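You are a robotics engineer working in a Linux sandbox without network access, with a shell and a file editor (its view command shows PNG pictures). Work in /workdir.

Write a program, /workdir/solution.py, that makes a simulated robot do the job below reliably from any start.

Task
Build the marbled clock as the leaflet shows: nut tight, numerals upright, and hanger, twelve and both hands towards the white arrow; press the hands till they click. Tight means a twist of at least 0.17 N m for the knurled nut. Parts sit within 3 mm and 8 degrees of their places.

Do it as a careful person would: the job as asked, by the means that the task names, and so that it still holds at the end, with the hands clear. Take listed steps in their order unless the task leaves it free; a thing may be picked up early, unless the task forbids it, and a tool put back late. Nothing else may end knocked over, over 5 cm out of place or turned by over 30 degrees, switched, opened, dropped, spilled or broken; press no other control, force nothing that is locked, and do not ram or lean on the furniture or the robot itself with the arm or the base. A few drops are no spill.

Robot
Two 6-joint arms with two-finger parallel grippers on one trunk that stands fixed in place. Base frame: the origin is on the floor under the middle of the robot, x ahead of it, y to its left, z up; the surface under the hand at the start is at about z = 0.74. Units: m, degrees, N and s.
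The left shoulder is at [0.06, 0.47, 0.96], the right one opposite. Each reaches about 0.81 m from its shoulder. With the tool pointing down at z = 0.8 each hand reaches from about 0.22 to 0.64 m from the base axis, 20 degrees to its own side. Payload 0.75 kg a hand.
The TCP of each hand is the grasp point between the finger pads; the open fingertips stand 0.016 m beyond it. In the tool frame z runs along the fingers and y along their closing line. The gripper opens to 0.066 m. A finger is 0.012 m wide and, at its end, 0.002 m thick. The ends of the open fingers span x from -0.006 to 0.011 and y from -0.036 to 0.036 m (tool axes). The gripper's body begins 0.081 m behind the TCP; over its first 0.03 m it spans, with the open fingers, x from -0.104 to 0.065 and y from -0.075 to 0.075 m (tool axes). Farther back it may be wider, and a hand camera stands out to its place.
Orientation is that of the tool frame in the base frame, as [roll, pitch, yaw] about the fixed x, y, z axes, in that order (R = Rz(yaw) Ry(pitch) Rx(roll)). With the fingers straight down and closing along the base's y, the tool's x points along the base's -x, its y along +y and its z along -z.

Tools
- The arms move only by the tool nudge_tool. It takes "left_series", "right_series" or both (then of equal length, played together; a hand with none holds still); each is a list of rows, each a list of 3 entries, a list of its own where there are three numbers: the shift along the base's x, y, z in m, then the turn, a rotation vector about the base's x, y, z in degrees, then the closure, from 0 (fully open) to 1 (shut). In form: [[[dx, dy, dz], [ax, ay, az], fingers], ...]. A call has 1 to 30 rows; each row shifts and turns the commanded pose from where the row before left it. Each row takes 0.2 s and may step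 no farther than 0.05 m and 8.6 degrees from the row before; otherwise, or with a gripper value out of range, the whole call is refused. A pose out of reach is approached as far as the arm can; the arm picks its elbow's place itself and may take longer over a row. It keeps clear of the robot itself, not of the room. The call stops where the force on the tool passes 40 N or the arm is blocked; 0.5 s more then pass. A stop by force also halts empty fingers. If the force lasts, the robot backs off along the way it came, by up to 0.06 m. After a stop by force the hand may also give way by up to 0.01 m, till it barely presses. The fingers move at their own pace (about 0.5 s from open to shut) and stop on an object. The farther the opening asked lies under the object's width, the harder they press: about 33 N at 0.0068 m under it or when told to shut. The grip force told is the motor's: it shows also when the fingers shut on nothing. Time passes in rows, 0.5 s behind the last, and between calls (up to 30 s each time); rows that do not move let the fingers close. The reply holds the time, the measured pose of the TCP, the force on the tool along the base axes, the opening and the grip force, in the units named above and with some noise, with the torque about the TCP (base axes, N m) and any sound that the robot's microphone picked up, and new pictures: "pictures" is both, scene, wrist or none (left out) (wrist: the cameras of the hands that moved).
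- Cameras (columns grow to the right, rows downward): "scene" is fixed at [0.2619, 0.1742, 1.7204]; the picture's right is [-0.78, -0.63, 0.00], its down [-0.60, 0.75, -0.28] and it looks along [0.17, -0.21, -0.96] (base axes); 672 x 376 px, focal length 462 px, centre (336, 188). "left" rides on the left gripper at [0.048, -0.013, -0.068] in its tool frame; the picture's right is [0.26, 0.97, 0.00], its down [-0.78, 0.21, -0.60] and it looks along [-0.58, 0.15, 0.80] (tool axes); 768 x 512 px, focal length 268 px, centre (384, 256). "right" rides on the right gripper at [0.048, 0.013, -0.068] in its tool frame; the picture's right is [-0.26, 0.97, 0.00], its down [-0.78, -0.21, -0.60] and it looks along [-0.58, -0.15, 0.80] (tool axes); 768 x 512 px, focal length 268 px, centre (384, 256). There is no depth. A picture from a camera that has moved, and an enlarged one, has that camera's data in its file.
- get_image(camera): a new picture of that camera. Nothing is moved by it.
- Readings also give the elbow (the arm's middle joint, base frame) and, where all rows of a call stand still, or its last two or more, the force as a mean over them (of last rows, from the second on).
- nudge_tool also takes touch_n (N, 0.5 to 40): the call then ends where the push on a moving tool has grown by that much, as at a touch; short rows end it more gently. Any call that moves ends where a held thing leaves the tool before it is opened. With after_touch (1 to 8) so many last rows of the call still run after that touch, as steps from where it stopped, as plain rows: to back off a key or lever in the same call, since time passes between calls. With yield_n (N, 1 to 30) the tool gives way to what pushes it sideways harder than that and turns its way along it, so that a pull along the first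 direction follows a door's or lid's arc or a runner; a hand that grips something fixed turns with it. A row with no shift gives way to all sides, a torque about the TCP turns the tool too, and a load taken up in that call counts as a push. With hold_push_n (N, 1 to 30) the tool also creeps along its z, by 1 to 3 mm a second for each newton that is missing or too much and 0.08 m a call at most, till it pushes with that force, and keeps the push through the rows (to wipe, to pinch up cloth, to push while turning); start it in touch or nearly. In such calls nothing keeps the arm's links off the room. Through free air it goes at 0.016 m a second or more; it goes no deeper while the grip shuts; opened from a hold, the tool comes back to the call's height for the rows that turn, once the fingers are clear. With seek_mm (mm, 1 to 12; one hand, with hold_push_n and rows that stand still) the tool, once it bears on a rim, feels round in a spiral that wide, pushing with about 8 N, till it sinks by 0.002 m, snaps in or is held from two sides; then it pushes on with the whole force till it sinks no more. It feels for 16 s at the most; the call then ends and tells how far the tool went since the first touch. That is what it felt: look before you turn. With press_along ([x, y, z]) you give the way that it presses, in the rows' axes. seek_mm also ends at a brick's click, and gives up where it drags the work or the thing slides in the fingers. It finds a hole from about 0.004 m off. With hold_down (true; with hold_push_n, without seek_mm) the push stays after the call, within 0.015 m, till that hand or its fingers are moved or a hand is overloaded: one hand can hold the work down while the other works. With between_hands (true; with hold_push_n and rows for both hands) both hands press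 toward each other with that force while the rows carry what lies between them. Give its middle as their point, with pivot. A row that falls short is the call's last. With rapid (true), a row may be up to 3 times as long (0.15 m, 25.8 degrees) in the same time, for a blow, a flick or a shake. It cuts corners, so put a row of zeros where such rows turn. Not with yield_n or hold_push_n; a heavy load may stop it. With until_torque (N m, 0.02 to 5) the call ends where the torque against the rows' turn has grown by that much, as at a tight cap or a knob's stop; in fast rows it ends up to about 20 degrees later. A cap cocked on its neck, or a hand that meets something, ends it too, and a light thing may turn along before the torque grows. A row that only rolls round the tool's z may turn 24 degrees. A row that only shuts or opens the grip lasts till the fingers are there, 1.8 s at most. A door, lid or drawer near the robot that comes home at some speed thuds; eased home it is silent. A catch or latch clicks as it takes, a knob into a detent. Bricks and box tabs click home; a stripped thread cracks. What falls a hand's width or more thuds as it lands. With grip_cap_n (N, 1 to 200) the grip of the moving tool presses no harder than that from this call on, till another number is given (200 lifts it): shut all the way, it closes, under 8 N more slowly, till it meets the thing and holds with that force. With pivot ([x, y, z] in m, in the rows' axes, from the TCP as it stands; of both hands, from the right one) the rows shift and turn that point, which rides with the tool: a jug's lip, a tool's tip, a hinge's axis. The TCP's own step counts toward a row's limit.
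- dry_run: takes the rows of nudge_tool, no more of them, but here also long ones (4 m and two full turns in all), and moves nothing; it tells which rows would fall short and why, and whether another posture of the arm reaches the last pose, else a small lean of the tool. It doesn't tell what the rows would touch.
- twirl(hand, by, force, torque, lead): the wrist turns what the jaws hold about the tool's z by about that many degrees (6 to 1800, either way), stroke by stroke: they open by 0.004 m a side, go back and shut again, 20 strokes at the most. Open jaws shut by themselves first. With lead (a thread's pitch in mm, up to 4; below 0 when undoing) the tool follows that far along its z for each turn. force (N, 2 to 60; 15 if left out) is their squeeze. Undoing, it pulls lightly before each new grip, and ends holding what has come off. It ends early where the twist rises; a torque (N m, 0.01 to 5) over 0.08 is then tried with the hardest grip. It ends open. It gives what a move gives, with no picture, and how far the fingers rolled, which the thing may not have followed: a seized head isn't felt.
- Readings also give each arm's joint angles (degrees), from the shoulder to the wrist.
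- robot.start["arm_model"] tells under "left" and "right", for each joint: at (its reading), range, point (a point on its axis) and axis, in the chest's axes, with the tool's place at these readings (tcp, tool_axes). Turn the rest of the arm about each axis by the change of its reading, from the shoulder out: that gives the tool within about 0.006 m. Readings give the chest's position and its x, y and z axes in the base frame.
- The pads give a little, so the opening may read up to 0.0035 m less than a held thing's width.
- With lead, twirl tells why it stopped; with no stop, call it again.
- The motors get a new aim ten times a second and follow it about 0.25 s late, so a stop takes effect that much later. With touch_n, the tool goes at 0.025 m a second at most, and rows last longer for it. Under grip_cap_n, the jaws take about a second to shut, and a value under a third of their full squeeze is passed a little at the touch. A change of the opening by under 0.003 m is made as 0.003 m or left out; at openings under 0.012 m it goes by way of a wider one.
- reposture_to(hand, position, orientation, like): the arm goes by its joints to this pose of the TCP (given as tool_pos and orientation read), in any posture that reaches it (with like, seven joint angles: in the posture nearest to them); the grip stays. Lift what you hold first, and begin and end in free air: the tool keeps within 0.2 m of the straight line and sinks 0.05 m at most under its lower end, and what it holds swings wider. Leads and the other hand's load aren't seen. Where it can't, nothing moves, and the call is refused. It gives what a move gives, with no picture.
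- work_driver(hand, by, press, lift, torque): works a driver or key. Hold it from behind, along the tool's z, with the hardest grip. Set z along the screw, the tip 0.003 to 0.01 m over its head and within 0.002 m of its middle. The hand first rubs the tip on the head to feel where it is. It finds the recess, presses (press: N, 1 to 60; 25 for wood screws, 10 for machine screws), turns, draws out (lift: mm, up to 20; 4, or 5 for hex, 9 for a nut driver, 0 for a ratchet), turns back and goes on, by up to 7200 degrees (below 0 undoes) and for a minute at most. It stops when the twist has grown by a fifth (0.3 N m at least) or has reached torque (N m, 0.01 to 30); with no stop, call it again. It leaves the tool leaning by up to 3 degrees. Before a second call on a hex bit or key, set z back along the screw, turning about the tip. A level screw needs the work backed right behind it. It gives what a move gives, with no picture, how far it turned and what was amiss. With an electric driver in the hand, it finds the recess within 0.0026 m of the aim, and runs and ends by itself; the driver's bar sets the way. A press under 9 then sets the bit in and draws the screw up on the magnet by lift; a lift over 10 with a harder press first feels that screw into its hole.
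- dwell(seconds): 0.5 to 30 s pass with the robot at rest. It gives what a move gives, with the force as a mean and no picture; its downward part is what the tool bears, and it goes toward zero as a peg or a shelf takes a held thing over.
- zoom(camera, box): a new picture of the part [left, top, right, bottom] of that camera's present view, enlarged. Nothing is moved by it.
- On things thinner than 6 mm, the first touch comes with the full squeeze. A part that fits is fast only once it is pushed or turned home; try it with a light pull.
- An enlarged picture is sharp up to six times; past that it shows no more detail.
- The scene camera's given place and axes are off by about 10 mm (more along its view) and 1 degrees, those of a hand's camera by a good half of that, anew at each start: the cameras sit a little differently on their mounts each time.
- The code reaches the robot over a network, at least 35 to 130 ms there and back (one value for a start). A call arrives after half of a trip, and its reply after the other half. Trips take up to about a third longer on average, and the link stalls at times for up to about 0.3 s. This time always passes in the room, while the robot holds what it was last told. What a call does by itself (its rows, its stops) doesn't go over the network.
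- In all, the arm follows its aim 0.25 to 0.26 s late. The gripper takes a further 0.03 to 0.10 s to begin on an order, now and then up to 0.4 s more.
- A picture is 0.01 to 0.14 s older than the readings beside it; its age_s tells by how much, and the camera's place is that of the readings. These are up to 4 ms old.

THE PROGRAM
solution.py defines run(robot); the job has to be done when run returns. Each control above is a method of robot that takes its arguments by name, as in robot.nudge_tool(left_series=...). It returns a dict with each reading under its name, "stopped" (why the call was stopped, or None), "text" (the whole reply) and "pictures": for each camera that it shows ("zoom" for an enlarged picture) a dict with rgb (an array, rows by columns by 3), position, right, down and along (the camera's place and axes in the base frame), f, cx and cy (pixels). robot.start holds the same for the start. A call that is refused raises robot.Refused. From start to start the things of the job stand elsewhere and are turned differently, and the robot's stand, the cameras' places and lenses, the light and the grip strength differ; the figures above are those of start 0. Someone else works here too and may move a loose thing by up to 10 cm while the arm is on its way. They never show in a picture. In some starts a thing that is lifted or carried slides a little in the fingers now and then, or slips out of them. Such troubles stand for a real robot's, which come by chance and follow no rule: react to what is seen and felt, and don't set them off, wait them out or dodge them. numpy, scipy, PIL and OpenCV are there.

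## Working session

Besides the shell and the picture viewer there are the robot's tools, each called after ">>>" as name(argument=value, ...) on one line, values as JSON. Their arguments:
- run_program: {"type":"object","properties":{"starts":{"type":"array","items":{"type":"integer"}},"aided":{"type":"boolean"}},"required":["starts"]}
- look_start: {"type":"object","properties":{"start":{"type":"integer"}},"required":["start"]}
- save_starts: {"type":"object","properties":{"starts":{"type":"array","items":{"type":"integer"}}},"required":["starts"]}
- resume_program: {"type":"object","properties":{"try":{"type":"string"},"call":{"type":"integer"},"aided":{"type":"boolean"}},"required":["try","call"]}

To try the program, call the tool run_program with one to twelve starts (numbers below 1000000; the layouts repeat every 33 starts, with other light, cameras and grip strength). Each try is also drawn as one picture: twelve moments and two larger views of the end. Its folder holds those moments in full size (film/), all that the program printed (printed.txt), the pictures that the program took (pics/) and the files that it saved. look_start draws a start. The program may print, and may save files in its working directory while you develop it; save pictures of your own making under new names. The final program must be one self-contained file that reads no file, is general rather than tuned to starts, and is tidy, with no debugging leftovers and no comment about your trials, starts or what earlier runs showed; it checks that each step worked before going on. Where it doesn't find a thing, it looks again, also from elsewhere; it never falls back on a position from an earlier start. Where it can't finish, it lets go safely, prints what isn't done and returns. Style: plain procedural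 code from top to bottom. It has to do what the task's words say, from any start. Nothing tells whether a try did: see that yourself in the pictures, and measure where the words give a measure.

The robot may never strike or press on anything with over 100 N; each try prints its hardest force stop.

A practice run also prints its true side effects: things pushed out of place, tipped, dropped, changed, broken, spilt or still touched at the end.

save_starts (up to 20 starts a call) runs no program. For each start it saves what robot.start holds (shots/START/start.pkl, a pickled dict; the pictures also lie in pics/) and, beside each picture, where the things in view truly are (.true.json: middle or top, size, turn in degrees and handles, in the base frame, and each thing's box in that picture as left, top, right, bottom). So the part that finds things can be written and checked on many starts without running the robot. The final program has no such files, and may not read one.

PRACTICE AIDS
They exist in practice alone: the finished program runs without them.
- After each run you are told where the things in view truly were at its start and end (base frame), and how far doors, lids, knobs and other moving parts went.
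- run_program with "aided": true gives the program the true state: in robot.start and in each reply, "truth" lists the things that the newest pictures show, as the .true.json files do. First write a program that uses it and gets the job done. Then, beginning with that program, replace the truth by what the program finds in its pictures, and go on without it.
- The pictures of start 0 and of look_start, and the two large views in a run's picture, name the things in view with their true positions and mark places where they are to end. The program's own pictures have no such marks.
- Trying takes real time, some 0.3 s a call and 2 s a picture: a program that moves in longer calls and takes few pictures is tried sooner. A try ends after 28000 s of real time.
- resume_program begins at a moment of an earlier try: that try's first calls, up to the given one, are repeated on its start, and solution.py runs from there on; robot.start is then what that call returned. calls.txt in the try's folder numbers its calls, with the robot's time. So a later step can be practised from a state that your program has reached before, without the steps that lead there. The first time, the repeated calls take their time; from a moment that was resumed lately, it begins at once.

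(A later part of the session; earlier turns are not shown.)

```bash
cd /workdir && cat src/p4_models.py src/p5_see.py
```

```text
# ---------------------------------------------------------------- the parts, and what stands in the way

def prism(corners, low, high):
    """A convex body whose outline is mirrored about its x axis."""
    return np.array([[x, side * y, z] for z in (low, high) for x, y in corners for side in (1, -1)], float)


def drum(radius, low, high, count=48, x=0.0, y=0.0):
    return np.vstack([ring(radius, low, count, x, y), ring(radius, high, count, x, y)])


def part(kind, colour, radius, half, bodies, holes=()):
    """A part's origin is the middle of what the fingers take: so wide in radius and so high in half."""
    core = np.array([14.0 if kind == 'plate' else 0, 0, 0])
    skin = np.vstack([body.mean(0) + (body[::max(1, len(body) // 12)] - body.mean(0)) * share
                      for body in (bodies[:1] if kind == 'peg' else bodies) for share in (0.4, 0.85)])
    return {'kind': kind, 'colour': colour, 'radius': radius, 'half': half, 'bodies': bodies, 'holes': holes,
            'core': core, 'skin': skin}


def peg(colour):
    head = np.vstack([drum(10.5, -4.5, 3.7), ring(9.7, 4.5, 48)])
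    stem = np.vstack([prism([(-4, 4), (4, 4)], -10, -4.5), rectangle(-2.5, 2.5, -2.5, 2.5, -11.5)])
    return part('peg', colour, 10.5, 4.5, [head, stem])


def pointer(colour, half, blade, holes):
    tail = [(-16, 3), (-5, 3)]
    return part('pointer', colour, 8.5, half,
                [drum(8.5, -half, half), prism(tail, -half, 2 - half), prism(blade, -half, 2 - half)], holes)


PARTS = {
    'hanger': part('plate', 'steel', 13, 1, [prism([(-13, 9), (-9, 13), (26, 13), (41, 7)], -1, 1)],
                   [(0, 4.6), (33, 3.2)]),
    'washer': part('ring', 'red', 15, 1.5, [drum(15, -1.5, 1.5)], [(0, 4.3)]),
    'nut': part('ring', 'brass', 12.3, 4.5, [drum(12.5, -4.5, 4.5, 12)], [(0, 4.2)]),
    'twelve': peg('red'), 'three': peg('yellow'), 'six': peg('green'), 'nine': peg('orange'),
    'hour': pointer('black', 4, [(5, 3.5), (28, 5), (40, 0)], [(0, 2.7)]),
    'minute': pointer('white', 5.5, [(5, 2.45), (40.6, 3.5), (58, 0)], []),
    'face': part('face', 'blue', FACE_RADIUS, 4, [drum(FACE_RADIUS, -FACE_THICKNESS, 0)]),
}
PEGS = {'twelve': 0, 'three': -90, 'six': 180, 'nine': 90}   # the bearings of their sockets

FIXTURES = (
    [rectangle(-160, 160, -300, 300, BOARD), rectangle(-45, 45, -45, 45, 765), rectangle(-28, 28, -28, 28, 769),
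     ring(4, 794), ring(2.6, SHAFT_TOP), rectangle(6, 34, -284, -123, 762), ring(37, 782, 24, 0, 205),
     rectangle(85, 125, -142, -128, 760), rectangle(98, 112, -207, -193, 760),
     rectangle(-145, 105, -560, -335, 790), rectangle(138, 450, -600, -338, 826), rectangle(-300, 400, 325, 640, 810)]
    + [ring(8, POST_TOP, 12, x, y) for x in (-46.5, 46.5) for y in (-46.5, 46.5)])
MAP_CORNER = np.array([-450, -650])
LEAFLET_LEAN = 0.36


def bodies_at(name, T):
    return [apply(T, body) for body in PARTS[name]['bodies']]


def height_map(without=()):
    """The height of whatever stands on the table, mm by mm."""
    heights = np.full((1300, 1000), TABLE, np.float32)
    bodies = FIXTURES + [body for name, T in WORLD.items() if name not in without for body in bodies_at(name, T)]
    foot, half = STATE['leaflet']
    bodies += [apply(foot, rectangle(LEAFLET_LEAN * h, 250, -half, half, h + 5)) for h in range(0, 265, 5)]
    for body in sorted(bodies, key=lambda body: body[:, 2].max()):
        paint(heights, body[:, :2] - MAP_CORNER, body[:, 2].max())
    return heights


def widened(heights, radius):
    return cv2.dilate(heights, cv2.getStructuringElement(cv2.MORPH_ELLIPSE, (2 * radius + 1, 2 * radius + 1)))


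def height_under(heights, points):
    column, row = np.moveaxis(np.round(points[..., :2] - MAP_CORNER).astype(int), -1, 0)
    return heights[np.clip(row, 0, heights.shape[0] - 1), np.clip(column, 0, heights.shape[1] - 1)]


# ---------------------------------------------------------------- choosing poses of the tool

# Points on the gripper's body: its rail, the block on its back, the camera and the wrist.
GRIPPER = np.array([[x, y, z] for xs, ys, z in (
    ((-28, 4, 36), range(-75, 76, 25), -81), ((-28, 36), (-75, 75), -120), ((-80, -55), (-25, 0, 25), -81),
    ((-104,), (-25, 0, 25), -90), ((-104,), (-25, 25), -125), ((48,), (-22, 22), -62), ((68,), (-22, 22), -75),
    ((-45, 45), (-45, 45), -200)) for x in xs for y in ys], float)


def finger_points(shut, wide):
    """Points on the fingers' ends all the way between two openings, and on their roots."""
    ends = [[x, side * y, 16 - d] for d in (0, 3, 7, 12, 18, 26) for side in (1, -1)
            for x in np.linspace(-1.5 - 0.344 * d, 8.43 + 0.196 * d, 3)
            for y in (shut / 2 + 1, wide / 2 + 1.59 + 0.449 * d)]
    roots = [(np.minimum(FINGER_ROOT, 42) + [0, wide / 2, 0]) * [1, side, 1] for side in (1, -1)]
    return np.array(ends), np.vstack(roots)


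def effort(hand, T):
    """How badly some tool poses suit an arm: stretched it aims poorly; out of its reach this is infinite."""
    q = joints_for(hand, T)
    margin = np.minimum(q - JOINT_LOW, JOINT_HIGH - q)[..., [0, 3, 4, 5]].min(-1)
    elbow = q[..., 2] + min(0, ARM[hand]['x'][8])
    corners = apply(forward(hand, q), np.vstack([GRIPPER, TIP]))
    off_stand = np.maximum(corners[..., 0] - 192, corners[..., 2] - 851).min(-1) > 0
    off_shoulder = norm(corners[..., :2] - SHOULDER[hand][:2]).min(-1) > 190
    cost = (np.maximum(70 - elbow, 0) / 22) ** 2 + (np.maximum(14 - margin, 0) / 10) ** 2
    cost += np.maximum(q[..., 1] - 65, 0) ** 2 / 3
    within = (margin > 3) & (elbow > 30) & (q[..., 2] < 150) & (q[..., 1] > -95) & (q[..., 1] < 69)
    return np.where(within & off_stand & off_shoulder, cost, np.inf)


def viewpoints(point, height, sideways=(0,), hands=tuple(SIDE), heading=None):
    """An arm and its poses, side by side with the fingertips at a height, for looking down at a point."""
    headings, leans = (a.ravel() for a in np.meshgrid(np.arange(0, 360, 10.0), (20, 30, 40, 50)))
    back = (height - 690) * (0.31 + (leans - 30) / 64)
    T = np.array([shift(*point[:2], height) @ turn(2, headings) @ pinch(vector(-back, y, 0), 0, leans)
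                  for y in sideways])
    clear = (apply(T, GRIPPER)[..., 2] - height_under(height_map(), apply(T, GRIPPER))).min(-1) > 30
    choices = []
    for hand in hands:
        cost = np.where(clear, effort(hand, T), np.inf).max(0) + ((leans - 30) / 15) ** 2 + 0.7 * ARM[hand]['parked']
        if heading is None:
            cost += abs(joints_for(hand, T[0]) - ARM[hand]['q']).max(-1) / 150
        else:
            cost += abs(wrap(headings - heading)) / 30
        choices.append((cost.min(), hand, T[:, cost.argmin()]))
    cost, hand, poses = min(choices, key=lambda choice: choice[0])
    return hand, list(poses) if np.isfinite(cost) else []


def calibrate_arm(hand):
    """Finds the camera's seat on the hand, then the arm's errors from a few views of the board."""
    use(hand)
    side = SIDE[hand]

    def visit(x, y, height, heading):
        for T in viewpoints((x, y * side), height, hands=[hand], heading=heading * side)[1]:
            travel(hand, T)

    for place in ((-50, -100, 900, 0), (100, -100, 880, 40), (-60, -230, 880, -40), (100, 60, 880, 0)):
        visit(*place)
        if calibrate_mount(hand):
            break
    fitted = 0
    for place in 2 * ((-20, -60, 990, 0), (0, -80, 980, 45), (0, -40, 900, 90), (30, 0, 860, -20), (0, 0, 960, -30)):
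        visit(*place)
        view = snap(hand)
        if calibrate(view):
            fitted += 1
            if fitted == 1:
                balance_colours(view)
        if fitted == 4:
            return True
    return False


def zoom_on(hand, points):
    """An enlarged picture of some points, as the hand's camera sees them now."""
    pixels = project(dict(ARM[hand]['lens'], camera=tool(hand) @ ARM[hand]['mount']), points)
    low, high = pixels.min(0), pixels.max(0)
    k = np.clip(((high - low) / [3, 2]).max() * 1.25 + 6, 43, 255)
    middle = np.clip((low + high) / 2, [1.5 * k, k], [768 - 1.5 * k, 512 - k])
    return snap(hand, [int(v) for v in np.r_[middle - [1.5 * k, k], middle + [1.5 * k, k]]])


# ---------------------------------------------------------------- seeing the small parts

# Per colour: the range of its hue (the bearing of its chroma) and its least strength.
HUES = {'red': (-25, 15, 0.5), 'green': (-135, -108, 0.4), 'yellow': (-102, -62, 0.36), 'orange': (-98, -58, 0.3),
        'brass': (-112, -62, 0.36), 'wood': (-62, -42, 0.33)}
ARROW = np.array([[91, -14, BOARD], [91, 14, BOARD], [121, 0, BOARD]])


def hue_mask(rgb, colour):
    tint = vector(*chroma(rgb))
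    low, high, least = HUES[colour]
    mask = (bearing(tint) > low) & (bearing(tint) < high) & (norm(tint) > least)
    return mask | (rgb[..., :2].min(-1) > 250) if colour == 'brass' else mask


def grey_mask(view, rgb, colour):
    """Where a view is grey, and lighter or darker than the board or the table about it."""
    red, blue = chroma(rgb)
    grey = (red > -0.085) & (red < 0.09) & (blue > -0.2) & (blue < 0.16) & (view['hidden'] == 0)
    x, y, _ = np.moveaxis(on_level(view, vector(*np.indices(grey.shape)[::-1]), BOARD), -1, 0)
    on_board = (abs(x) < 159.5) & (abs(y) < 299.5)
    table = ~on_board & grey & (x > -195) & (x < 230) & (abs(y) < 330)
    light, green = rgb[..., 1], on_board & (greenness(rgb) > 0.5)
    board_light = np.percentile(light[green], 70) if green.sum() > 500 else 150
    sigma = 20 * view['f'] / (view['camera'][2, 3] - BOARD) / 8
    around = [cv2.resize(blur(np.float32(a[::8, ::8]), sigma), grey.shape[::-1]) for a in (light * table, table)]
    table_light = (around[0] + 0.01 * board_light) / (around[1] + 0.008)
    if colour == 'black':
        dark = (rgb.max(-1) < 0.33 * board_light) & (red < 0.15)
        return dark | grey & np.where(on_board, light < board_light, light < 0.6 * table_light)
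    least = 0.55 * board_light
    return grey & np.where(on_board, light > least, light > np.minimum(1.1 * table_light, 250))


def colour_mask(view, name):
    """1 where a view has a part's colour, 0 where it hasn't, and a half where that can't be told."""
    rgb, colour = blur(view['rgb'], 0.8), PARTS[name]['colour']
    mask = hue_mask(rgb, colour) if colour in HUES else grey_mask(view, rgb, colour)
    unknown = view['hidden'].copy()
    if colour in ('white', 'steel', 'brass') and not view['held']:
        paint(unknown, project(view, ARROW))
    mask = ndimage.binary_fill_holes(mask & (unknown == 0))
    return np.where(unknown > 0, 0.5, mask).astype(np.float32)


def pixels_per_mm(view, point):
    return view['f'] / apply(inverse(view['camera']), point)[2]


def face_rims(name, eye):
    """The edges of the flat side that a part turns to an eye, which is given in the part's frame."""
    part = PARTS[name]
    z = np.sign(eye[2]) * part['half']
    rims = [round_rim(radius, z, 16, x, hole=True) for x, radius in part['holes']]
    if part['kind'] != 'plate':
        rims.append(round_rim(part['radius'] - (0.8 if part['kind'] == 'peg' and z > 0 else 0), z, 48))
    return np.vstack(rims) if abs(eye[2]) > 0.3 * norm(eye) else np.zeros((0, 6))


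def part_edges(view, name, T, reach, mask=None):
    """Finds a part's edges within so many mm of a pose: by its outline in a mask, or else all of them by contrast.

    Gives the points in the part's frame, the edges' pixels, their normals and which were found.
    """
    camera, bodies = inverse(T) @ view['camera'], PARTS[name]['bodies']
    scale = pixels_per_mm(view, T[:3, 3])
    points, normals = outline(view, bodies, camera, scale)
    if PARTS[name]['kind'] == 'peg':
        points, normals = points[points[:, 2] > -4.51], normals[points[:, 2] > -4.51]
    rims = face_rims(name, camera[:3, 3])
    if mask is None and len(rims):
        points, normals = np.vstack([points, rims[:, :3]]), np.vstack([normals, rim_normals(view, rims, camera)])
    pixels = project(view, points, camera)
    seen = sample(view['hidden'] if mask is None else np.uint8(mask == 0.5), pixels[None], 1)[0] == 0
    if seen.sum() < 8:
        return points[:0], pixels[:0], normals[:0], seen[:0]
    edges, found = search_edges(view, pixels[seen], normals[seen], max(reach * scale, 1.5), mask)
    return points[seen], edges, normals[seen], found


def fit_part(name, views, guess, spread, reaches, masks=None, axes=np.eye(4), start=None):
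    """Lays a part's edges over those in some views. Gives its pose and the share of edges that agree.

    The spread tells how far the guess may be off along and about the axes.
    """
    prior = np.diag(1 / np.asarray(spread, float) ** 2)
    about = frame(axes[:3, :3], guess[:3, 3])
    rest = inverse(about) @ guess
    v = np.zeros(6) if start is None else untwist(inverse(about) @ start @ inverse(rest))
    scales = [pixels_per_mm(view, guess[:3, 3]) for view in views]
    if min(scales) < 0:
        return guess, 0.0
    for reach in reaches:
        matches = [part_edges(view, name, about @ twist(v) @ rest, reach, mask)
                   for view, mask in zip(views, masks or [None] * len(views))]

        def misfit(v):
            T = about @ twist(v) @ rest
            return np.concatenate([((project(view, apply(T, points)) - edges) * normals).sum(1)[found] / scale
                                   for view, scale, (points, edges, normals, found) in zip(views, scales, matches)])

        v, _ = solve_pose(misfit, v, prior, reach / 3, 2)
    count = sum(len(match[0]) for match in matches)
    return about @ twist(v) @ rest, (abs(misfit(v)) < reaches[-1] / 2).sum() / max(count, 30 * len(views))


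def gap_under(name, T, heights):
    """How far a part is from resting on what is under it; on the clock that can't be told."""
    if norm(T[:2, 3]) < (FACE_RADIUS if STATE['face_on'] else 30):
        return 0.0
    points = np.vstack(bodies_at(name, T) + [T[:3, 3] - [0, 0, PARTS[name]['half']]])
    return (points[:, 2] - height_under(heights, points)).min()


def attitudes(name):
    """Ways in which a part might lie, each with all its turns about the vertical that must be told apart."""
    kind, yaws = PARTS[name]['kind'], turn(2, np.arange(0, 360, 4.0))
    if kind == 'plate':
        return [yaws]
    if kind == 'pointer':
        return [yaws @ turn(1, 8 * abs(np.sin(np.radians(roll)))) @ turn(0, roll) for roll in range(0, 360, 45)]
    return [turn(2, [yaw]) @ turn(1, tilt) for tilt, step in ((0, 360), (22, 60), (43, 30), (66, 30), (88, 24))
            for yaw in range(0, 360, step)]


def stem_evidence(views, T):
    """From -1 to 1: whether a peg's stem shows where this pose puts it in sight."""
    votes = []
    for view in views:
        eye = apply(inverse(T), view['camera'][:3, 3])
        colours = sample(view['rgb'], project(view, apply(T, rectangle(-2, 2, -2, 2, -10)))[None])
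        votes.append((2 * hue_mask(colours, 'wood').mean() - 1) * (eye[2] < 0.3 * norm(eye)))
    return np.mean(votes)


def squared(T):
    """The pose made level or upright, where it is nearly so."""
    axis = np.cross(T[:3, 2], [0, 0, 1]) + 1e-9
    excess = (slope(T[:3, 2]) + 45) % 90 - 45
    return frame((twist(np.r_[0, 0, 0, axis / norm(axis) * excess * (abs(excess) < 13)]) @ T)[:3, :3], T[:3, 3])


def search_part(name, views, around):
    """Finds how a part lies near a place, in views from two sides. Gives its pose and a score, 0 if it isn't there."""
    part, heights = PARTS[name], height_map(set(WORLD) - {'face'})
    masks = [colour_mask(view, name) for view in views]
    coarse, fine = ([blur(mask, sigma * pixels_per_mm(view, around)) for view, mask in zip(views, masks)]
                    for sigma in (0.5 * part['radius'], 1.0))

    def cover(images, points):
        return sum(sample(image, project(view, points)) for view, image in zip(views, images))

    steps = np.arange(-26, 27, 1.0)
    grid = around * [1, 1, 0] + vector(steps[:, None, None], steps[:, None], np.arange(742, 805, 1.0))
    core = grid.reshape(-1, 3)[cover(coarse, grid).argmax()]
    places = shift(*(core + 3 * np.array(list(itertools.product((0, -1, 1), repeat=3)))).T)
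    skin = part['skin']
    rough = []
    for turns in attitudes(name):
        guesses = (places[:, None] @ turns @ shift(*-part['core'])).reshape(-1, 4, 4)
        guess = guesses[cover(fine, apply(guesses, skin)).mean(-1).argmax()]
        rough.append(fit_part(name, views, guess, [6, 6, 6, 2, 2, 4], (4, 2.5, 1.5), masks))
    tries = []
    for T, outline_share in rough[:1] + sorted(rough[1:], key=lambda fit: -fit[1])[:7]:
        for T in [T, T @ turn(0, 180)] if part['kind'] == 'peg' else [T]:
            T, share = fit_part(name, views, T, [2, 2, 2, 6, 6, 6], FINE)
            stem = stem_evidence(views, T) if part['kind'] == 'peg' else 0
            afloat = max(abs(gap_under(name, T, heights)) - 2, 0)
            tries.append((share + 0.5 * outline_share + 0.2 * stem - 0.03 * afloat, share, outline_share, T))
    score, share, outline_share, T = max(tries, key=lambda entry: entry[0])
    gap = gap_under(name, squared(T), heights)
    resting = raised(squared(T), -gap * (abs(gap) < 9))
    poses, shares = zip(*(fit_part(name, [view], resting, [3, 3, 0.1, 0.1, 0.1, 4], (4, 2.5) + FINE) for view in views))
    if np.mean(shares) > share - 0.1 and norm(poses[0][:3, 3] - poses[1][:3, 3]) < 4:
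        T = poses[0] @ twist(untwist(inverse(poses[0]) @ poses[1]) / 2)
        score += max(0, np.mean(shares) - share) / 2
    note('search', name, T[:3, 3], 'tilt', slope(T[:3, 2]), 'outline', outline_share, 'share', share, 'gap', gap, np.mean(shares), score)  #DEV
    return T, score * (score > 0.75 and share > 0.4 and outline_share > 0.5)


# The pegs' numerals in cells of 0.5 mm; the middle of the head lies under the ninth row.
NUMERALS = dict(zip(PEGS, zip(*(row.split() for row in """
......++.........+++++.... .....++++..... .....++++..... .....+++......
....####+.......#######+.. ...########... ....######+... ...+######+...
..+######......#########+. ..##########.. ...########+.. ..#########...
.+#######.....####+.+####. .+###...+###.. ..####..+###.. ..###+..####..
.###+####.....###+...+###. .+##+....###+. ..###....++... .+###....###..
.++..####.....+++....+###. .........###.. .+##+......... .###+....###+.
.....####............####. ........+###.. .###+..++..... .###+....+###.
.....####...........+###+. .....++####... .###+#####+... .####....####.
.....####..........+####.. .....####+.... .##########+.. .+###+..+####.
.....####.........+####... .....######... .####+..+###.. ..###########.
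.....####........+####.... ........+###.. .###+....###+. ...######+###.
.....####.......#####..... .........+##+. .###+....+##+. ....++++.+##+.
.....####......+###+...... ..++.....+###. .+##+....+##+. .........###+.
.....####.....+###+....... .###+....####. .+###....###+. ..+++....###..
.....####.....####+++++++. .+###+..+###+. ..###+..+###.. ..###+..###+..
.###########+.###########+ ..##########.. ..+########+.. ..#########...
.###########+.###########+ ...+#######... ...+######+... ...#######....
.+++++++++++..+++++++++++. .....++++..... ......+++..... .....+++......
.......................... .............. .............. ..............
.......................... .............. .............. ..............
.......................... .............. +++++++++++++. +++++++++++++.
.......................... .............. ############## ##############
.......................... .............. ############## ##############
""".strip().splitlines()))))


def read_numeral(name, views, T):
    """Turns a peg's pose about its axis until its x points up the numeral. Gives that and how well it matches."""
    views = [view for view in views if slope(apply(inverse(T), view['camera'][:3, 3]) - [0, 0, 4.5]) < 68]
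    if not views:
        return T, 0.0
    images = [np.log(blur(view['rgb'][..., 1], 0.3 * pixels_per_mm(view, T[:3, 3])) + 10) for view in views]
    steps = 8.75 - 0.5 * np.arange(36)
    grid = vector(steps[:, None], steps, 4.5)
    inside = norm(grid[..., :2]) < 8.8
    x, y, _ = grid[inside].T
    shades = np.linalg.qr(np.array([x ** i * y ** j for i in range(4) for j in range(4 - i)]).T)[0]

    def detail(values):
        values = values - values @ shades @ shades.T
        return values / (norm(values)[..., None] + 1e-6)

    cells = np.array([['.+#'.index(c) for c in row.center(36, '.')] for row in NUMERALS[name]], np.float32)
    ink = detail(blur(np.pad(cells, ((9, 4), (0, 0))), 0.7)[inside])

    def match(turns):
        points = apply(T @ shift(*np.indices((5, 5)).reshape(2, -1, 1) * 0.4 - 0.8, 0) @ turn(2, turns), grid[inside])
        return np.mean([abs(detail(sample(image, project(view, points))) @ ink).max(0)
                        for view, image in zip(views, images)], 0)

    turns = np.arange(0, 360, 6.0)
    turns = turns[match(turns).argmax()] + np.arange(-5, 5.1, 0.5)
    scores = match(turns)
    return T @ turn(2, turns[scores.argmax()]), scores.max()
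```

```bash
cd /workdir && sed -n 205,220p src/p2_move.py; sed -n 1,145p src/p3_calib.py
```

```text
def use(hand):
    """Clears the table for one arm."""
    park(OTHER[hand])
    ARM[hand]['parked'] = False


STIFFNESS = np.array([43, 265, 227, 10.4, 37, 10.4])   # of the joints, in N m a radian


def yield_for(hand, point, force):
    """How far the joints' command must lead them for a point of the tool to push with a force."""
    q = ARM[hand]['q']
    here = apply(tool_at(hand, q), point)
    levers = np.array([apply(tool_at(hand, q + 0.1 * e), point) - here for e in np.eye(6)]) / np.radians(0.1) / 1000
    return np.degrees(levers @ force / STIFFNESS)


# ---------------------------------------------------------------- pictures

def camera_pose(picture):
    """The camera's pose in the base frame, as the picture gives it."""
    axes = np.array([picture['right'], picture['down'], picture['along']]).T
    return frame(Rotation.from_matrix(axes).as_matrix(), np.array(picture['position']) * 1000)


def project(view, points, camera=None):
    """The pixels (whole numbers at their middles) at which a view shows some points."""
    X = apply(inverse(view['camera'] if camera is None else camera), points)
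    return X[..., :2] / np.maximum(X[..., 2:], 5.0) * view['f'] + view['centre']


def on_level(view, pixels, z):
    """The points at height z that a view shows at some pixels."""
    pixels = (np.asarray(pixels, float) - view['centre']) / view['f']
    rays = np.concatenate([pixels, np.ones_like(pixels[..., :1])], -1) @ view['camera'][:3, :3].T
    eye = view['camera'][:3, 3]
    return eye + rays * (z - eye[2]) / np.minimum(rays[..., 2:], -0.05)


def sample(image, pixels, outside=0):
    """An image's values at rows of pixels."""
    pixels = np.asarray(pixels, np.float32)
    flat = pixels.reshape(-1, pixels.shape[-2], 2)
    values = cv2.remap(image, flat[..., 0], flat[..., 1], cv2.INTER_LINEAR, borderValue=(outside,) * 3)
    return values.reshape(pixels.shape[:-1] + image.shape[2:])


def blur(image, sigma):
    return cv2.GaussianBlur(image, (0, 0), sigma)


def paint(mask, pixels, value=1):
    """Fills the convex hull of some pixels."""
    corners = np.round(np.clip(pixels, -20000, 20000) * 16).astype(np.int32)
    cv2.fillConvexPoly(mask, cv2.convexHull(corners), value, shift=4)


def grown(mask, radius):
    disc = cv2.getStructuringElement(cv2.MORPH_ELLIPSE, (2 * radius + 1, 2 * radius + 1))
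    return cv2.dilate(mask.astype(np.uint8), disc) > 0


def make_view(picture, camera, gains=1.0):
    return {'rgb': np.minimum(picture['rgb'] * gains, 255).astype(np.float32), 'f': picture['f'], 'camera': camera,
            'centre': np.array([picture['cx'], picture['cy']]) - 0.5,
            'hidden': np.zeros(picture['rgb'].shape[:2], np.uint8)}


def hide_fingers(view, hand):
    """Marks the part of a hand's view that its own fingers cover."""
    view['hidden'][:] = 0
    for side in (1, -1):
        hull = finger_hull(ARM[hand]['opening'], side, 75)
        hull[4:] += [[dx, side * dy, 0] for dx in (-3, 3) for dy in (-2, 2)]
        root = (FINGER_ROOT + [0, ARM[hand]['opening'] / 2, 0]) * [1, side, 1]
        for part in (hull, root):
            paint(view['hidden'], project(view, part, ARM[hand]['mount']))
    view['hidden'] = grown(view['hidden'], int(view['f'] / 110)).astype(np.uint8)


def snap(hand, box=None):
    """A new picture of a hand's camera, or an enlarged part of one, placed by the arm's calibration."""
    arm = ARM[hand]
    if box is None:
        reply = STATE['robot'].get_image(camera=hand)
    else:
        reply = STATE['robot'].zoom(camera=hand, box=box)
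    listen(reply)
    picture = reply['pictures'][hand if box is None else 'zoom']
    if arm['link'] is None:   # from here on, the pictures tell how far the arm creeps
        arm['link'] = inverse(camera_pose(picture)) @ arm['read']
    arm['q'] = backward(hand, camera_pose(picture) @ arm['link'])
    view = make_view(picture, tool(hand) @ arm['mount'], arm['gains'])
    view.update(hand=hand, q=arm['q'], held=arm['holds'])
    hide_fingers(view, hand)
    keep(view, reply)  #DEV
    return view


def ramp(x, zero, one):
    return np.clip((x - zero) / (one - zero), 0, 1)


def chroma(rgb):
    """The logarithms of red and of blue over green; shade doesn't change them."""
    logs = np.log(rgb + 8)
    return logs[..., 0] - logs[..., 1], logs[..., 2] - logs[..., 1]


def greenness(rgb):
    """1 on the board, 0 on whatever is grey, brown or blue."""
    red, blue = chroma(rgb)
    return ramp(red + blue, -0.14, -0.26) * ramp(red, 0.05, 0.0) * ramp(blue, -0.02, -0.07)


def blueness(rgb):
    return np.clip(((rgb[..., 2] - rgb[..., 0]) / (rgb.sum(-1) + 30) - 0.04) / 0.04, 0, 1) * (rgb[..., 2] > rgb[..., 1])


def darkness(rgb):
    return np.clip((105 - rgb.max(-1)) / 30, 0, 1)


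# ---------------------------------------------------------------- fitting models to pictures

def solve_pose(misfit, x, prior, scale, rounds=3):
    """Robust Gauss-Newton steps for a small vector with a prior about zero.

    Gives the vector and the information that the misfits hold about it.
    """
    for _ in range(rounds):
        r = misfit(x)
        J = np.array([(misfit(x + 0.02 * e) - r) / 0.02 for e in np.eye(len(x))]).T
        weights = 1 / (1 + (r / scale) ** 2) / (2 * scale) ** 2
        information = J.T @ (J * weights[:, None])
        x = x - np.linalg.solve(information + prior, J.T @ (r * weights) + prior @ x)
    return x, information


def match_regions(image, known, pixels_for, wanted, x, prior, sigmas):
    """Shifts a model until a 0..1 image has the wanted values at its points, from blurred to sharp."""
    for sigma in sigmas:
        weight = blur(known.astype(np.float32), sigma)
        soft = blur((image * known).astype(np.float32), sigma) / np.maximum(weight, 0.02)
        for _ in range(3):
            seen = sample(weight, pixels_for(x)) > 0.6
            x, _ = solve_pose(lambda v: (sample(soft, pixels_for(v)) - wanted(sigma, x))[seen], x, prior, 0.3, 1)
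    return x


def search_edges(view, pixels, normals, reach, image=None):
    """Looks along the normals for the strongest edge, or for the steepest fall of a 0..1 image.

    Gives the edges' pixels and which of them were found.
    """
    offsets = np.arange(-reach - 2.5, reach + 2.6, 0.5)
    lines = pixels[:, None] + offsets[:, None] * normals[:, None]
    if image is None:
        strength = norm(ndimage.gaussian_filter1d(sample(view['rgb'], lines), 1.0, axis=1, order=1)) / 4
    else:
```

```bash
cd /workdir && cat src/p6_face.py src/p7_find.py src/p8_plan.py
```

```text
# ---------------------------------------------------------------- seeing the face

FACE_DETAIL = np.vstack([SOCKET_RIMS, round_rim(SOCKET_HALF, 0, 16, hole=True)])


def marbled(view):
    """Where a view is blue, with the white veins filled in."""
    size = int(3 * view['f'] / (view['camera'][2, 3] - FACE_TOP)) + 1
    return ~grown(~grown(blueness(blur(view['rgb'], 0.8)) > 0.5, size), size)


def covered(view):
    """Where a view shows the shaft or a small part whose place is known."""
    poses = {name: T for name, T in WORLD.items() if name != 'face'}
    if view['held'] not in (None, 'face'):
        poses[view['held']] = tool(view['hand']) @ ARM[view['hand']]['grip']
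    mask = np.zeros(view['hidden'].shape, np.uint8)
    for body in [body for name, T in poses.items() for body in bodies_at(name, T)] + [drum(4.5, 769, SHAFT_TOP)]:
        if body[:, 2].max() > FACE_TOP or not STATE['face_on']:
            paint(mask, project(view, body))
    return grown(mask, 4)


def fit_face(view, expected, spread, any_turn=False):
    """Finds the pose of the face's upper side near where it is expected; None if it isn't there."""
    view, guess = dict(view, hidden=view['hidden'] | covered(view)), expected
    prior = np.diag(1 / np.asarray(spread, float) ** 2)
    scale = view['f'] / (view['camera'][2, 3] - guess[2, 3])
    steps = np.arange(-110, 111, 4.0)
    X = vector(steps[:, None], steps, 0)
    disc = (norm(X) < FACE_RADIUS).astype(np.float32)
    v = match_regions(marbled(view), view['hidden'] == 0, lambda v: project(view, apply(guess @ twist(v), X)),
                      lambda sigma, v: blur(disc, sigma / scale / 4), np.zeros(6), prior, (12, 6, 3))
    light = np.clip((view['rgb'][..., 2] - 40) / 60, 0, 1)
    for reach in (8, 5, 3, 2):
        if reach == 5:
            turns = turn(2, np.arange(-45, 45, 0.5) if any_turn else np.arange(-8, 8.1, 0.5))
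            pixels = project(view, apply(guess @ twist(v) @ turns, ring(SOCKET_RADIUS, 0, 4)))
            shade = blur(np.maximum(light, view['hidden']), 2 * scale)
            best = turns[(sample(shade, pixels, 1).sum(1) + 0.3 * abs(turns[:, 1, 0])).argmin()]
            guess, v = guess @ best, untwist(inverse(best) @ twist(v) @ best)
        T = guess @ twist(v)
        found = [rim_edges(view, moved_rims(rims, T), view['camera'], reach, image)
                 for rims, image in ((FACE_RIM, None), (FACE_DETAIL, light))[:1 + (reach < 8)]]
        points, edges, normals = (np.vstack(both) for both in zip(*found))
        points = apply(inverse(T), points)

        def misfit(v):
            return ((project(view, apply(guess @ twist(v), points)) - edges) * normals).sum(1)

        v, _ = solve_pose(misfit, v, prior, reach / 5)
    T, radii = guess @ twist(v), norm(points)[abs(misfit(v)) < 0.8]
    sockets_seen = (abs(radii - SOCKET_RADIUS) < 8).sum() >= 6
    note('face', untwist(T), (radii > 75).sum(), (abs(radii - SOCKET_RADIUS) < 8).sum(), len(points))  #DEV
    if ((radii > 75) | (radii < 10)).sum() < 18 or any_turn and not sockets_seen:
        return None
    return T if sockets_seen else T @ turn(2, bearing((inverse(T) @ expected)[:3, 0]))


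# ---------------------------------------------------------------- finding the parts on the table

TINTS = {'yellow': -88, 'orange': -73, 'brass': -84}
TWINS = {'three': 'nine', 'nine': 'three'}
SURVEYS = (([(x, y) for y in (-160, 130) for x in (-110, 110)[::1 if y < 0 else -1]], 940, 0),
           ([(x, y) for x in (-130, 20, 170) for y in (-250, -90, 70, 230)], 880, 60),
           ([(x, y) for x in (150, 0, -150) for y in (200, 0, -200)], 900, -70))


def tint_doubt(name, colours):
    """How far the hue of some pixels is from that of a part which has others of like colour."""
    if PARTS[name]['colour'] not in TINTS:
        return 0.0
    return abs(bearing(np.median(vector(*chroma(colours)), axis=0)) - TINTS[PARTS[name]['colour']]) / 15


def spots_in(view, name):
    """Places where a view of the table has a patch of a part's colour, each with a doubt that it is that part."""
    part = PARTS[name]
    if name == 'face':
        mask = marbled(view)
    else:
        mask = (colour_mask(view, name) > 0.7) & ~covered(view)
    depth = cv2.distanceTransform(mask.astype(np.uint8), cv2.DIST_L2, 3)
    labels, count = ndimage.label(~grown(~grown(mask, 2), 2) if part['kind'] == 'pointer' else depth > 1.2)
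    spots = []
    for k, box in enumerate(ndimage.find_objects(labels)):
        rows, columns = np.nonzero(labels[box] == k + 1)
        rows, columns = rows + box[0].start, columns + box[1].start
        if depth[rows, columns].max() < 3:
            continue
        x, y, _ = on_level(view, [columns.mean(), rows.mean()], BOARD)
        on_face = STATE['face_on'] and np.hypot(x, y) < FACE_RADIUS + 10
        level = 786 if name == 'face' or on_face else 757 if abs(x) < 165 and abs(y) < 305 else 747
        points = on_level(view, np.c_[columns, rows], level)
        middle = points[depth[rows, columns].argmax()] if part['kind'] == 'pointer' else points.mean(0)
        size = sorted(cv2.minAreaRect(np.float32(points[:, :2]))[1], reverse=True)
        doubt = abs(np.log((np.array(size) + 1) / (np.ptp(np.vstack(part['bodies']), axis=0)[:2] + 1))) @ [3, 1.5]
        doubt += tint_doubt(name, view['rgb'][rows, columns]) + (abs(middle[:2]).max() < 45 or on_face)
        doubt += max(-185 - middle[0], middle[0] - 235, abs(middle[1]) - 305, 0) / 10
        spots.append((doubt, middle))
    return spots


def place_leaflet(views):
    """Finds the line on which the leaflet's slanting front stands, and where along it the leaflet is."""
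    edges = [np.minimum(norm(vector(*np.gradient(blur(view['rgb'].mean(-1), 1)))), 5) - 2.5 for view in views]

    def evidence(feet, ys):
        pixels = [project(view, apply(feet, vector(0, ys, 0))) for view in views]
        seen = [sample(view['hidden'], p, 1) == 0 for view, p in zip(views, pixels)]
        return sum(sample(np.float32(image), p) * s for image, p, s in zip(edges, pixels, seen)) / (sum(seen) + 0.1)

    feet = (shift(np.arange(175, 250, 1.0), 0, TABLE)[:, None] @ turn(2, np.arange(-10, 10.1, 0.5))).reshape(-1, 4, 4)
    scores = evidence(feet, np.arange(-110, 111, 3)).mean(1)
    foot = feet[scores.argmax()]
    along = evidence(foot @ shift(np.arange(-5, 4), 0, 0), np.arange(-370, 371)).max(0)
    middle = np.convolve(along, np.ones(421), 'valid').argmax() - 160
    note('leaflet', untwist(foot @ shift(-3, middle, 0)), scores.max(), 0)  #DEV
    if scores.max() > 1.2:
        STATE['leaflet'] = foot @ shift(-3, middle, 0), 222


def views_of(point, height, sideways=(0,), heading=None, radius=None):
    """Goes and looks at a point of the table; with a radius, the views are enlarged to so much about it."""
    hand, poses = viewpoints(point, height, sideways, heading=heading)
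    views = []
    for T in poses:
        use(hand)
        ARM[hand]['asked'] = WIDEST
        travel(hand, T)
        view = look(hand)
        views.append(view if radius is None else zoom_on(hand, point + ring(radius, 0)))
    return views


def inspect_face(around):
    """Looks at the face from near by and enters its pose."""
    for heading in (None, 90, -90):
        for view in views_of(around, 900, heading=heading):
            spots = [middle for doubt, middle in spots_in(view, 'face') if doubt < 2 and norm(middle - around) < 70]
            guess = shift(*(spots[0] if spots else around))
            for spread in ([15, 15, 15, 8, 8, 3], [3, 3, 3, 3, 3, 2]):
                guess = None if guess is None else fit_face(view, guess, spread, any_turn=True)
            if guess is not None:
                WORLD['face'] = guess @ turn(2, -90 * round(bearing(guess[:3, 0]) / 90))
                return


def inspect(name, around):
    """Looks closely at a place from two sides and enters the part there, or a missing one of like colour."""
    WORLD.pop(name, None)
    if name == 'face':
        return inspect_face(around)
    DEV['tag'] = 'inspect_' + name  #DEV
    views = views_of(around, 850, (-50, 50), radius={'plate': 45, 'pointer': 55}.get(PARTS[name]['kind'], 28))
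    if len(views) < 2:
        return
    alike = [other for other in PARTS if PARTS[other]['colour'] in TINTS and other not in WORLD]
    fits = []
    for other in alike if name in alike else [name]:
        T, score = search_part(other, views, around)
        colours = sample(views[0]['rgb'], project(views[0], apply(T, PARTS[other]['skin']))[None])[0]
        fits.append((score > 0, score - 0.1 * tint_doubt(other, colours), other, T))
    there, score, name, T = max(fits, key=lambda fit: fit[:2])
    if not there or any(norm(T[:3, 3] - known[:3, 3]) < 4 for other, known in WORLD.items() if other != 'face'):
        return
    if name in PEGS:
        T, match = read_numeral(name, views, T)
        if name in TWINS and read_numeral(TWINS[name], views, T)[1] > max(match + 0.1, 0.8):
            if TWINS[name] in WORLD:
                WORLD[name] = WORLD[TWINS[name]]
            name, T = TWINS[name], read_numeral(TWINS[name], views, T)[0]
    WORLD[name] = T


def find(names, near=None):
    """Looks for parts about a place, then all over the table, then again from other sides."""
    for places, height, heading in (() if near is None else (([near], 920, None),)) + SURVEYS:
        DEV['tag'] = 'survey'  #DEV
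        views = [view for place in places
                 for view in views_of(place, height, (0,) if len(places) > 1 else (-45, 45), heading)]
        if not WORLD:
            place_leaflet(views)
        for name in names:
            tried = []
            while name not in WORLD and len(tried) < 4:
                spots = [spot for view in views for spot in spots_in(view, name)
                         if spot[0] < (2.5 if len(places) == 1 else 4) and all(norm(spot[1] - p) > 20 for p in tried)]
                if not spots:
                    break
                tried.append(min(spots, key=lambda spot: spot[0])[1])
                note('try', name, tried[-1], min(spot[0] for spot in spots))  #DEV
                inspect(name, tried[-1])
        if all(name in WORLD for name in names):
            return True
    return False


def forget_moved(names):
    """Looks over the table and forgets those parts whose colour no longer shows where they were."""
    DEV['tag'] = 'moved'  #DEV
    views = [view for place in SURVEYS[0][0] for view in views_of(place, SURVEYS[0][1], heading=0)]
    for name in set(names) & set(WORLD):
        skin = apply(WORLD[name], PARTS[name]['skin'])
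        cover = [sample(np.float32(colour_mask(view, name) > 0.7), project(view, skin)[None]).mean() for view in views]
        note('cover', name, np.array(cover))  #DEV
        if max(cover) < 0.5:
            del WORLD[name]


# ---------------------------------------------------------------- planning how to take and put a part

REGRASP = 6.0   # the cost of setting a part down and taking it anew
TOPPLING = turn(1, 70)
SEAT_HEIGHT = {'hanger': 770.0, 'washer': 772.5, 'face': FACE_TOP, 'nut': 792.0, 'hour': 797.5, 'minute': 808.5}
NUT_SEATED = 786.5
CREEP = 1.5   # how far the last turn of the nut takes the face and the hanger with it
LET_GO_ABOVE = {'hanger': 3.5, 'washer': 5.5}   # the fingertips reach below these thin parts


def widths(name):
    """How wide a part is where the fingers take it, and how far they open for that."""
    return (13.8, 19.2) if name == 'face' else (2 * PARTS[name]['radius'], 2 * PARTS[name]['radius'] + 11)


def grasps(name):
    """The ways of taking a part, as poses of the tool in the part's frame, and their costs."""
    part = PARTS[name]
    if name == 'face':   # by the web between a socket and the rim, with a corner of one fingertip in the socket
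        socket, side, lean = (a.ravel() for a in np.meshgrid(np.arange(0, 360, 90), (90, -90), (-35, 25, 35, 45)))
        web = turn(2, socket) @ shift(73.1, 0, -3.7) @ turn(1, 4) @ turn(2, side)
        return web @ pinch((0.5, 0, 0), 0, lean) @ shift(5 * np.sign(lean), 0, 0), 2.0 * (abs(lean) != 35)
    headings = np.arange(0, 360, 22.5 if part['kind'] == 'pointer' else 10.0)
    heading, lean = (a.ravel() for a in np.meshgrid(headings, np.arange(-175, 180, 10.0)))
    askew, rise = abs(np.sin(np.radians(heading))), 5 * np.sin(np.radians(lean))
    lowest, cost = np.full(len(lean), min(1.2 - part['half'], -2.5)), np.zeros(len(lean))
    if part['kind'] == 'plate':
        cost[askew > 0.1] = np.inf
    if part['kind'] == 'pointer':   # its hub has eight flats; along the blade, the fingers must stay over that
        lowest[askew > 0.55] = 3.7 - part['half']
        cost = np.where((askew > 0.2) & (abs(lean) > 60), np.inf, 5.0 * (askew > 0.55) + 4.0 * (heading % 45 == 0))
    point = vector(rise + 0.5 * part['core'][0] * np.cos(np.radians(heading)), 0,
                   (lowest + abs(rise)) * np.where(abs(lean) < 90, 1, -1))
    possible = np.isfinite(cost)
    return (turn(2, heading) @ pinch(point, 0, lean))[possible], cost[possible]


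def crooked_grasps(name):
    """Level pinches round a part as it happens to lie, good only for fetching it to where there is room."""
    part, P = PARTS[name], WORLD[name]
    heading, lean, up = (a.ravel() for a in np.meshgrid(np.arange(0, 360, 5.0), np.arange(-55, 56, 5.0), np.arange(0, 8, 1.5)))
    x, y, z = apply(P, part['core'] / 2)
    rise, lowest = 5 * np.sin(np.radians(lean)), z - 3.3 + up
    G = inverse(P) @ shift(x, y, 0) @ turn(2, heading) @ pinch(vector(rise, 0, lowest + abs(rise)), 0, lean)
    along, across = abs(G[:, 0, 1]), np.sin(2 * np.radians(slope(G[:, :3, 1]))) ** 2
    flat = part['kind'] in ('plate', 'pointer')
    possible = (lowest < bodies_at(name, P)[0][:, 2].max() - min(3.5, 2 * part['half'])) & (flat * along < 0.55)
    return G[possible], (8 * across + 8 * flat * along ** 2 + up / 1.5)[possible]


def seats(name):
    """The poses that a part may have on the clock."""
    face = WORLD['face'] if STATE['face_on'] else shift(0, 0, FACE_TOP)
    if name in PEGS:
        return (face @ shift(*apply(turn(2, PEGS[name]), [SOCKET_RADIUS, 0, 4.5])))[None]
    seat = shift(*face[:2, 3], SEAT_HEIGHT[name]) @ turn(2, bearing(face[:3, 0]) / 2 + CREEP * (name in ('hanger', 'face')))
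    if PARTS[name]['kind'] == 'ring':
        return (seat @ turn(2, np.arange(0, 360, 10.0))[:, None] @ turn(0, [0, 180])).reshape(-1, 4, 4)
    return seat[None]


def places(name):
    """The poses in which a part may be let go on the clock."""
    return raised(seats(name), LET_GO_ABOVE.get(name, 0))


def room_for(name):
    """The heights of all but one part, widened by three margins."""
    heights = height_map([name])
    return [widened(heights, radius) for radius in (3, 7, 14)]


def pair_costs(name, poses, G, room, give=0.0, shut=False):
    """For both arms, every pose of a part and every grasp: how awkward that is; infinite if it can't be done."""
    up = poses[:, 2, :3]
    askew = abs(up @ G[:, :3, 1].T) * np.where(toppling(name, poses), 0.4, 1)[:, None]
    i, j = np.nonzero((up @ G[:, :3, 2].T < -0.3) & (askew < 0.17 + give / 20))
    T = poses[i] @ G[j]
    ends, roots = finger_points(*((0, 0) if shut else widths(name)))

    def gap(points, heights):
        X = apply(T, points)
        return (X[..., 2] - height_under(heights, X)).min(-1) + give

    least = -2.2 if PARTS[name]['half'] < 2 else 0.2   # thin parts are taken with the fingertips on the ground
    body = gap(GRIPPER, room[2])
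    clear = (gap(ends, room[0]) > least) & (gap(roots, room[1]) > 3) & (body > 5)
    i, j, T, body = i[clear], j[clear], T[clear], body[clear]
    lean = 90 - slope(T[:, :3, 0])
    cost = ((lean - 20) / 30) ** 2 + (askew[i, j] / 0.12) ** 2 + 2.0 * (gap(ends, room[1]) < least) + (body < 12)
    costs = np.full((2, len(poses), len(G)), np.inf)
    for k, hand in enumerate(SIDE):
        costs[k, i, j] = cost + effort(hand, T) if len(T) else 0
    return costs


def attitudes_on_the_way(name):
    """How a part may be set down: as it lies now, upright, on its side if it is a peg to be turned over,
    and on the point of its blade, from where it topples upright, if it is a hand to be turned over."""
    kind, tilt = PARTS[name]['kind'], slope(WORLD[name][:3, 2])
    turns = [frame(WORLD[name][:3, :3]) if tilt > 15 else np.eye(4)] + [np.eye(4)] * int(tilt > 15)
    if kind == 'ring':
        turns.append(turn(0, 180))
    if kind == 'peg' and tilt > 100:
        turns += list(turn(1, 90) @ turn(2, np.arange(0, 360, 20.0)))
    if kind == 'pointer' and tilt > 60:
        turns.append(TOPPLING)
    return np.array(turns)


def stages(name, turns, room):
    """Poses for setting a part down on the board in some attitudes, clear of the clock and of all else."""
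    spots = vector(np.arange(-120, 121, 30)[:, None], np.arange(-255, 256, 30), BOARD).reshape(-1, 3)
    spots = spots[(norm(spots[:, :2]) > 125) & (height_under(widened(room[2], 14), spots) <= BOARD)]
    spots = spots[::len(spots) // 12 + 1][:12 * (name != 'face')]
    corners = np.vstack(PARTS[name]['bodies'])
    turns = shift(0, 0, 6 * toppling(name, turns) - apply(turns, corners)[..., 2].min(-1)) @ turns
    poses = shift(*spots.T)[:, None, None] @ turn(2, np.arange(0, 360, 45.0))[:, None] @ turns
    X = apply(poses, np.vstack([corners[::3], PARTS[name]['skin']]))
    free = (height_under(room[2], X) <= BOARD) & (norm(X[..., :2]) > 95) & (abs(X[..., :2]) < [155, 295]).all(-1)
    return poses[free.all(-1)]


def toppling(name, poses):
    return (PARTS[name]['kind'] == 'pointer') & (norm(poses[..., 2, :3] - TOPPLING[2, :3]) < 1e-6)


def first_grasp(name, G, rest, room, doubt, give=0.0):
    """The arm and the grasp for which taking a part and the rest of its way cost least; None if there is none."""
    total = pair_costs(name, WORLD[name][None], G, room, give)[:, 0] + rest
    total += doubt * STATE['random'].random(rest.shape)
    total += [[0.7 * ARM[hand]['parked']] for hand in SIDE]
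    k, j = np.unravel_index(total.argmin(), total.shape)
    note('plan', name, list(SIDE)[k], 'total', total[k, j], 'rest', rest[k, j], 'lean', 90 - slope((WORLD[name] @ G[j])[:3, 0]), 'G', untwist(G[j])[:3], G[j][:3, 1])  #DEV
    return (list(SIDE)[k], G[j]) if np.isfinite(total[k, j]) else (None, None)


def plan(name, aside, doubt):
    """Begins the cheapest way of a part to its seat, or else aside; the doubt varies the choice.

    Gives the arm, the grasp, whether that is a true one, the poses for setting the part down on the way,
    and what the rest of the way costs from each of them.
    """
    G, preference = grasps(name)
    room = room_for(name)
    turns = attitudes_on_the_way(name)
    S = stages(name, turns, room)
    direct = pair_costs(name, places(name), G, room).min(1)
    table = pair_costs(name, S, G, room)
    rest = direct
    for _ in range(3):
        onward = REGRASP + (table + (rest + preference)[:, None]).min((0, 2), initial=60)
        onward[toppling(name, S)] = onward.min(initial=60) + 4
        staged = (table + onward[:, None]).min(1, initial=np.inf)
        rest = np.minimum(direct, staged)
    hand, grasp = first_grasp(name, G, (staged if aside else rest) + preference, room, doubt)
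    if hand or name == 'face':
        return hand, grasp, True, S, onward
    same = (norm(S[:, 2, :3] - turns[0, 2, :3]) < 1e-6) | toppling(name, S)
    for G, preference, give in ((G, preference, 4), (*crooked_grasps(name), 0)):
        if not hand and STATE['random'].random() > doubt / 5:
            rest = (pair_costs(name, S[same][::3], G, room, give) + onward[same][::3, None]).min(1, initial=np.inf)
            hand, grasp = first_grasp(name, G, rest + preference, room, doubt, give)
    return hand, grasp, False, S[same], onward[same]


def plan_drag(name, doubt):
    """The arm, its pose on top of a part and the way for dragging that clear of edges and nearer to the arm."""
    P, heights = WORLD[name], height_map([name])
    top = np.r_[apply(P, PARTS[name]['core'])[:2], bodies_at(name, P)[0][:, 2].max()]
    corners = np.vstack(bodies_at(name, P))
    ways = np.vstack([ring(length, 0, 16) for length in (20, 45)])
    ground = height_under(heights, top + ways)
    on_the_way = height_under(heights, corners + ways[:, None, None] * np.linspace(0.4, 1, 4)[:, None, None])
    crowded = sum(height_under(widened(heights, radius), top + ways) > ground + 2 for radius in (12, 18, 24, 30))
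    cost = 40 * (on_the_way > corners[:, 2].min() + 3).mean((1, 2)) + crowded + 4 * (ground < min(BOARD, top[2] - 17))
    spots = np.vstack([[0, 0, 0], ring(0.6 * PARTS[name]['radius'], 0, 6)])
    heading, lean, k = (a.ravel() for a in np.meshgrid(np.arange(0, 360, 10.0), (-45, -35, 15, 25, 35), range(7)))
    G = inverse(P) @ pinch(top + spots[k], heading, lean) @ shift(5 * np.sign(lean), 0, 0)
    costs = pair_costs(name, shift(*np.vstack([[0, 0, 0], ways]).T) @ P, G, room_for(name), 3.0, shut=True)
    cost += 3 * doubt * STATE['random'].random(len(ways))
    total = costs[:, :1] + costs[:, 1:] + cost[:, None] + 2 * (k > 0)
    k, i, j = np.unravel_index(total.argmin(), total.shape)
    note('plan drag', name, list(SIDE)[k], total.min(), cost[i], ways[i], heading[j], lean[j])  #DEV
    return list(SIDE)[k] if np.isfinite(total.min()) else None, G[j], ways[i]


def best_target(hand, name, poses, onward=0.0):
    """Of some poses for the held part, the one that suits its grip best, and the cost."""
    costs = pair_costs(name, poses, inverse(ARM[hand]['grip'])[None], room_for(name), 3.0)
    costs = costs[list(SIDE).index(hand), :, 0] + onward
    return (poses[costs.argmin()], costs.min()) if len(poses) else (None, np.inf)
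```

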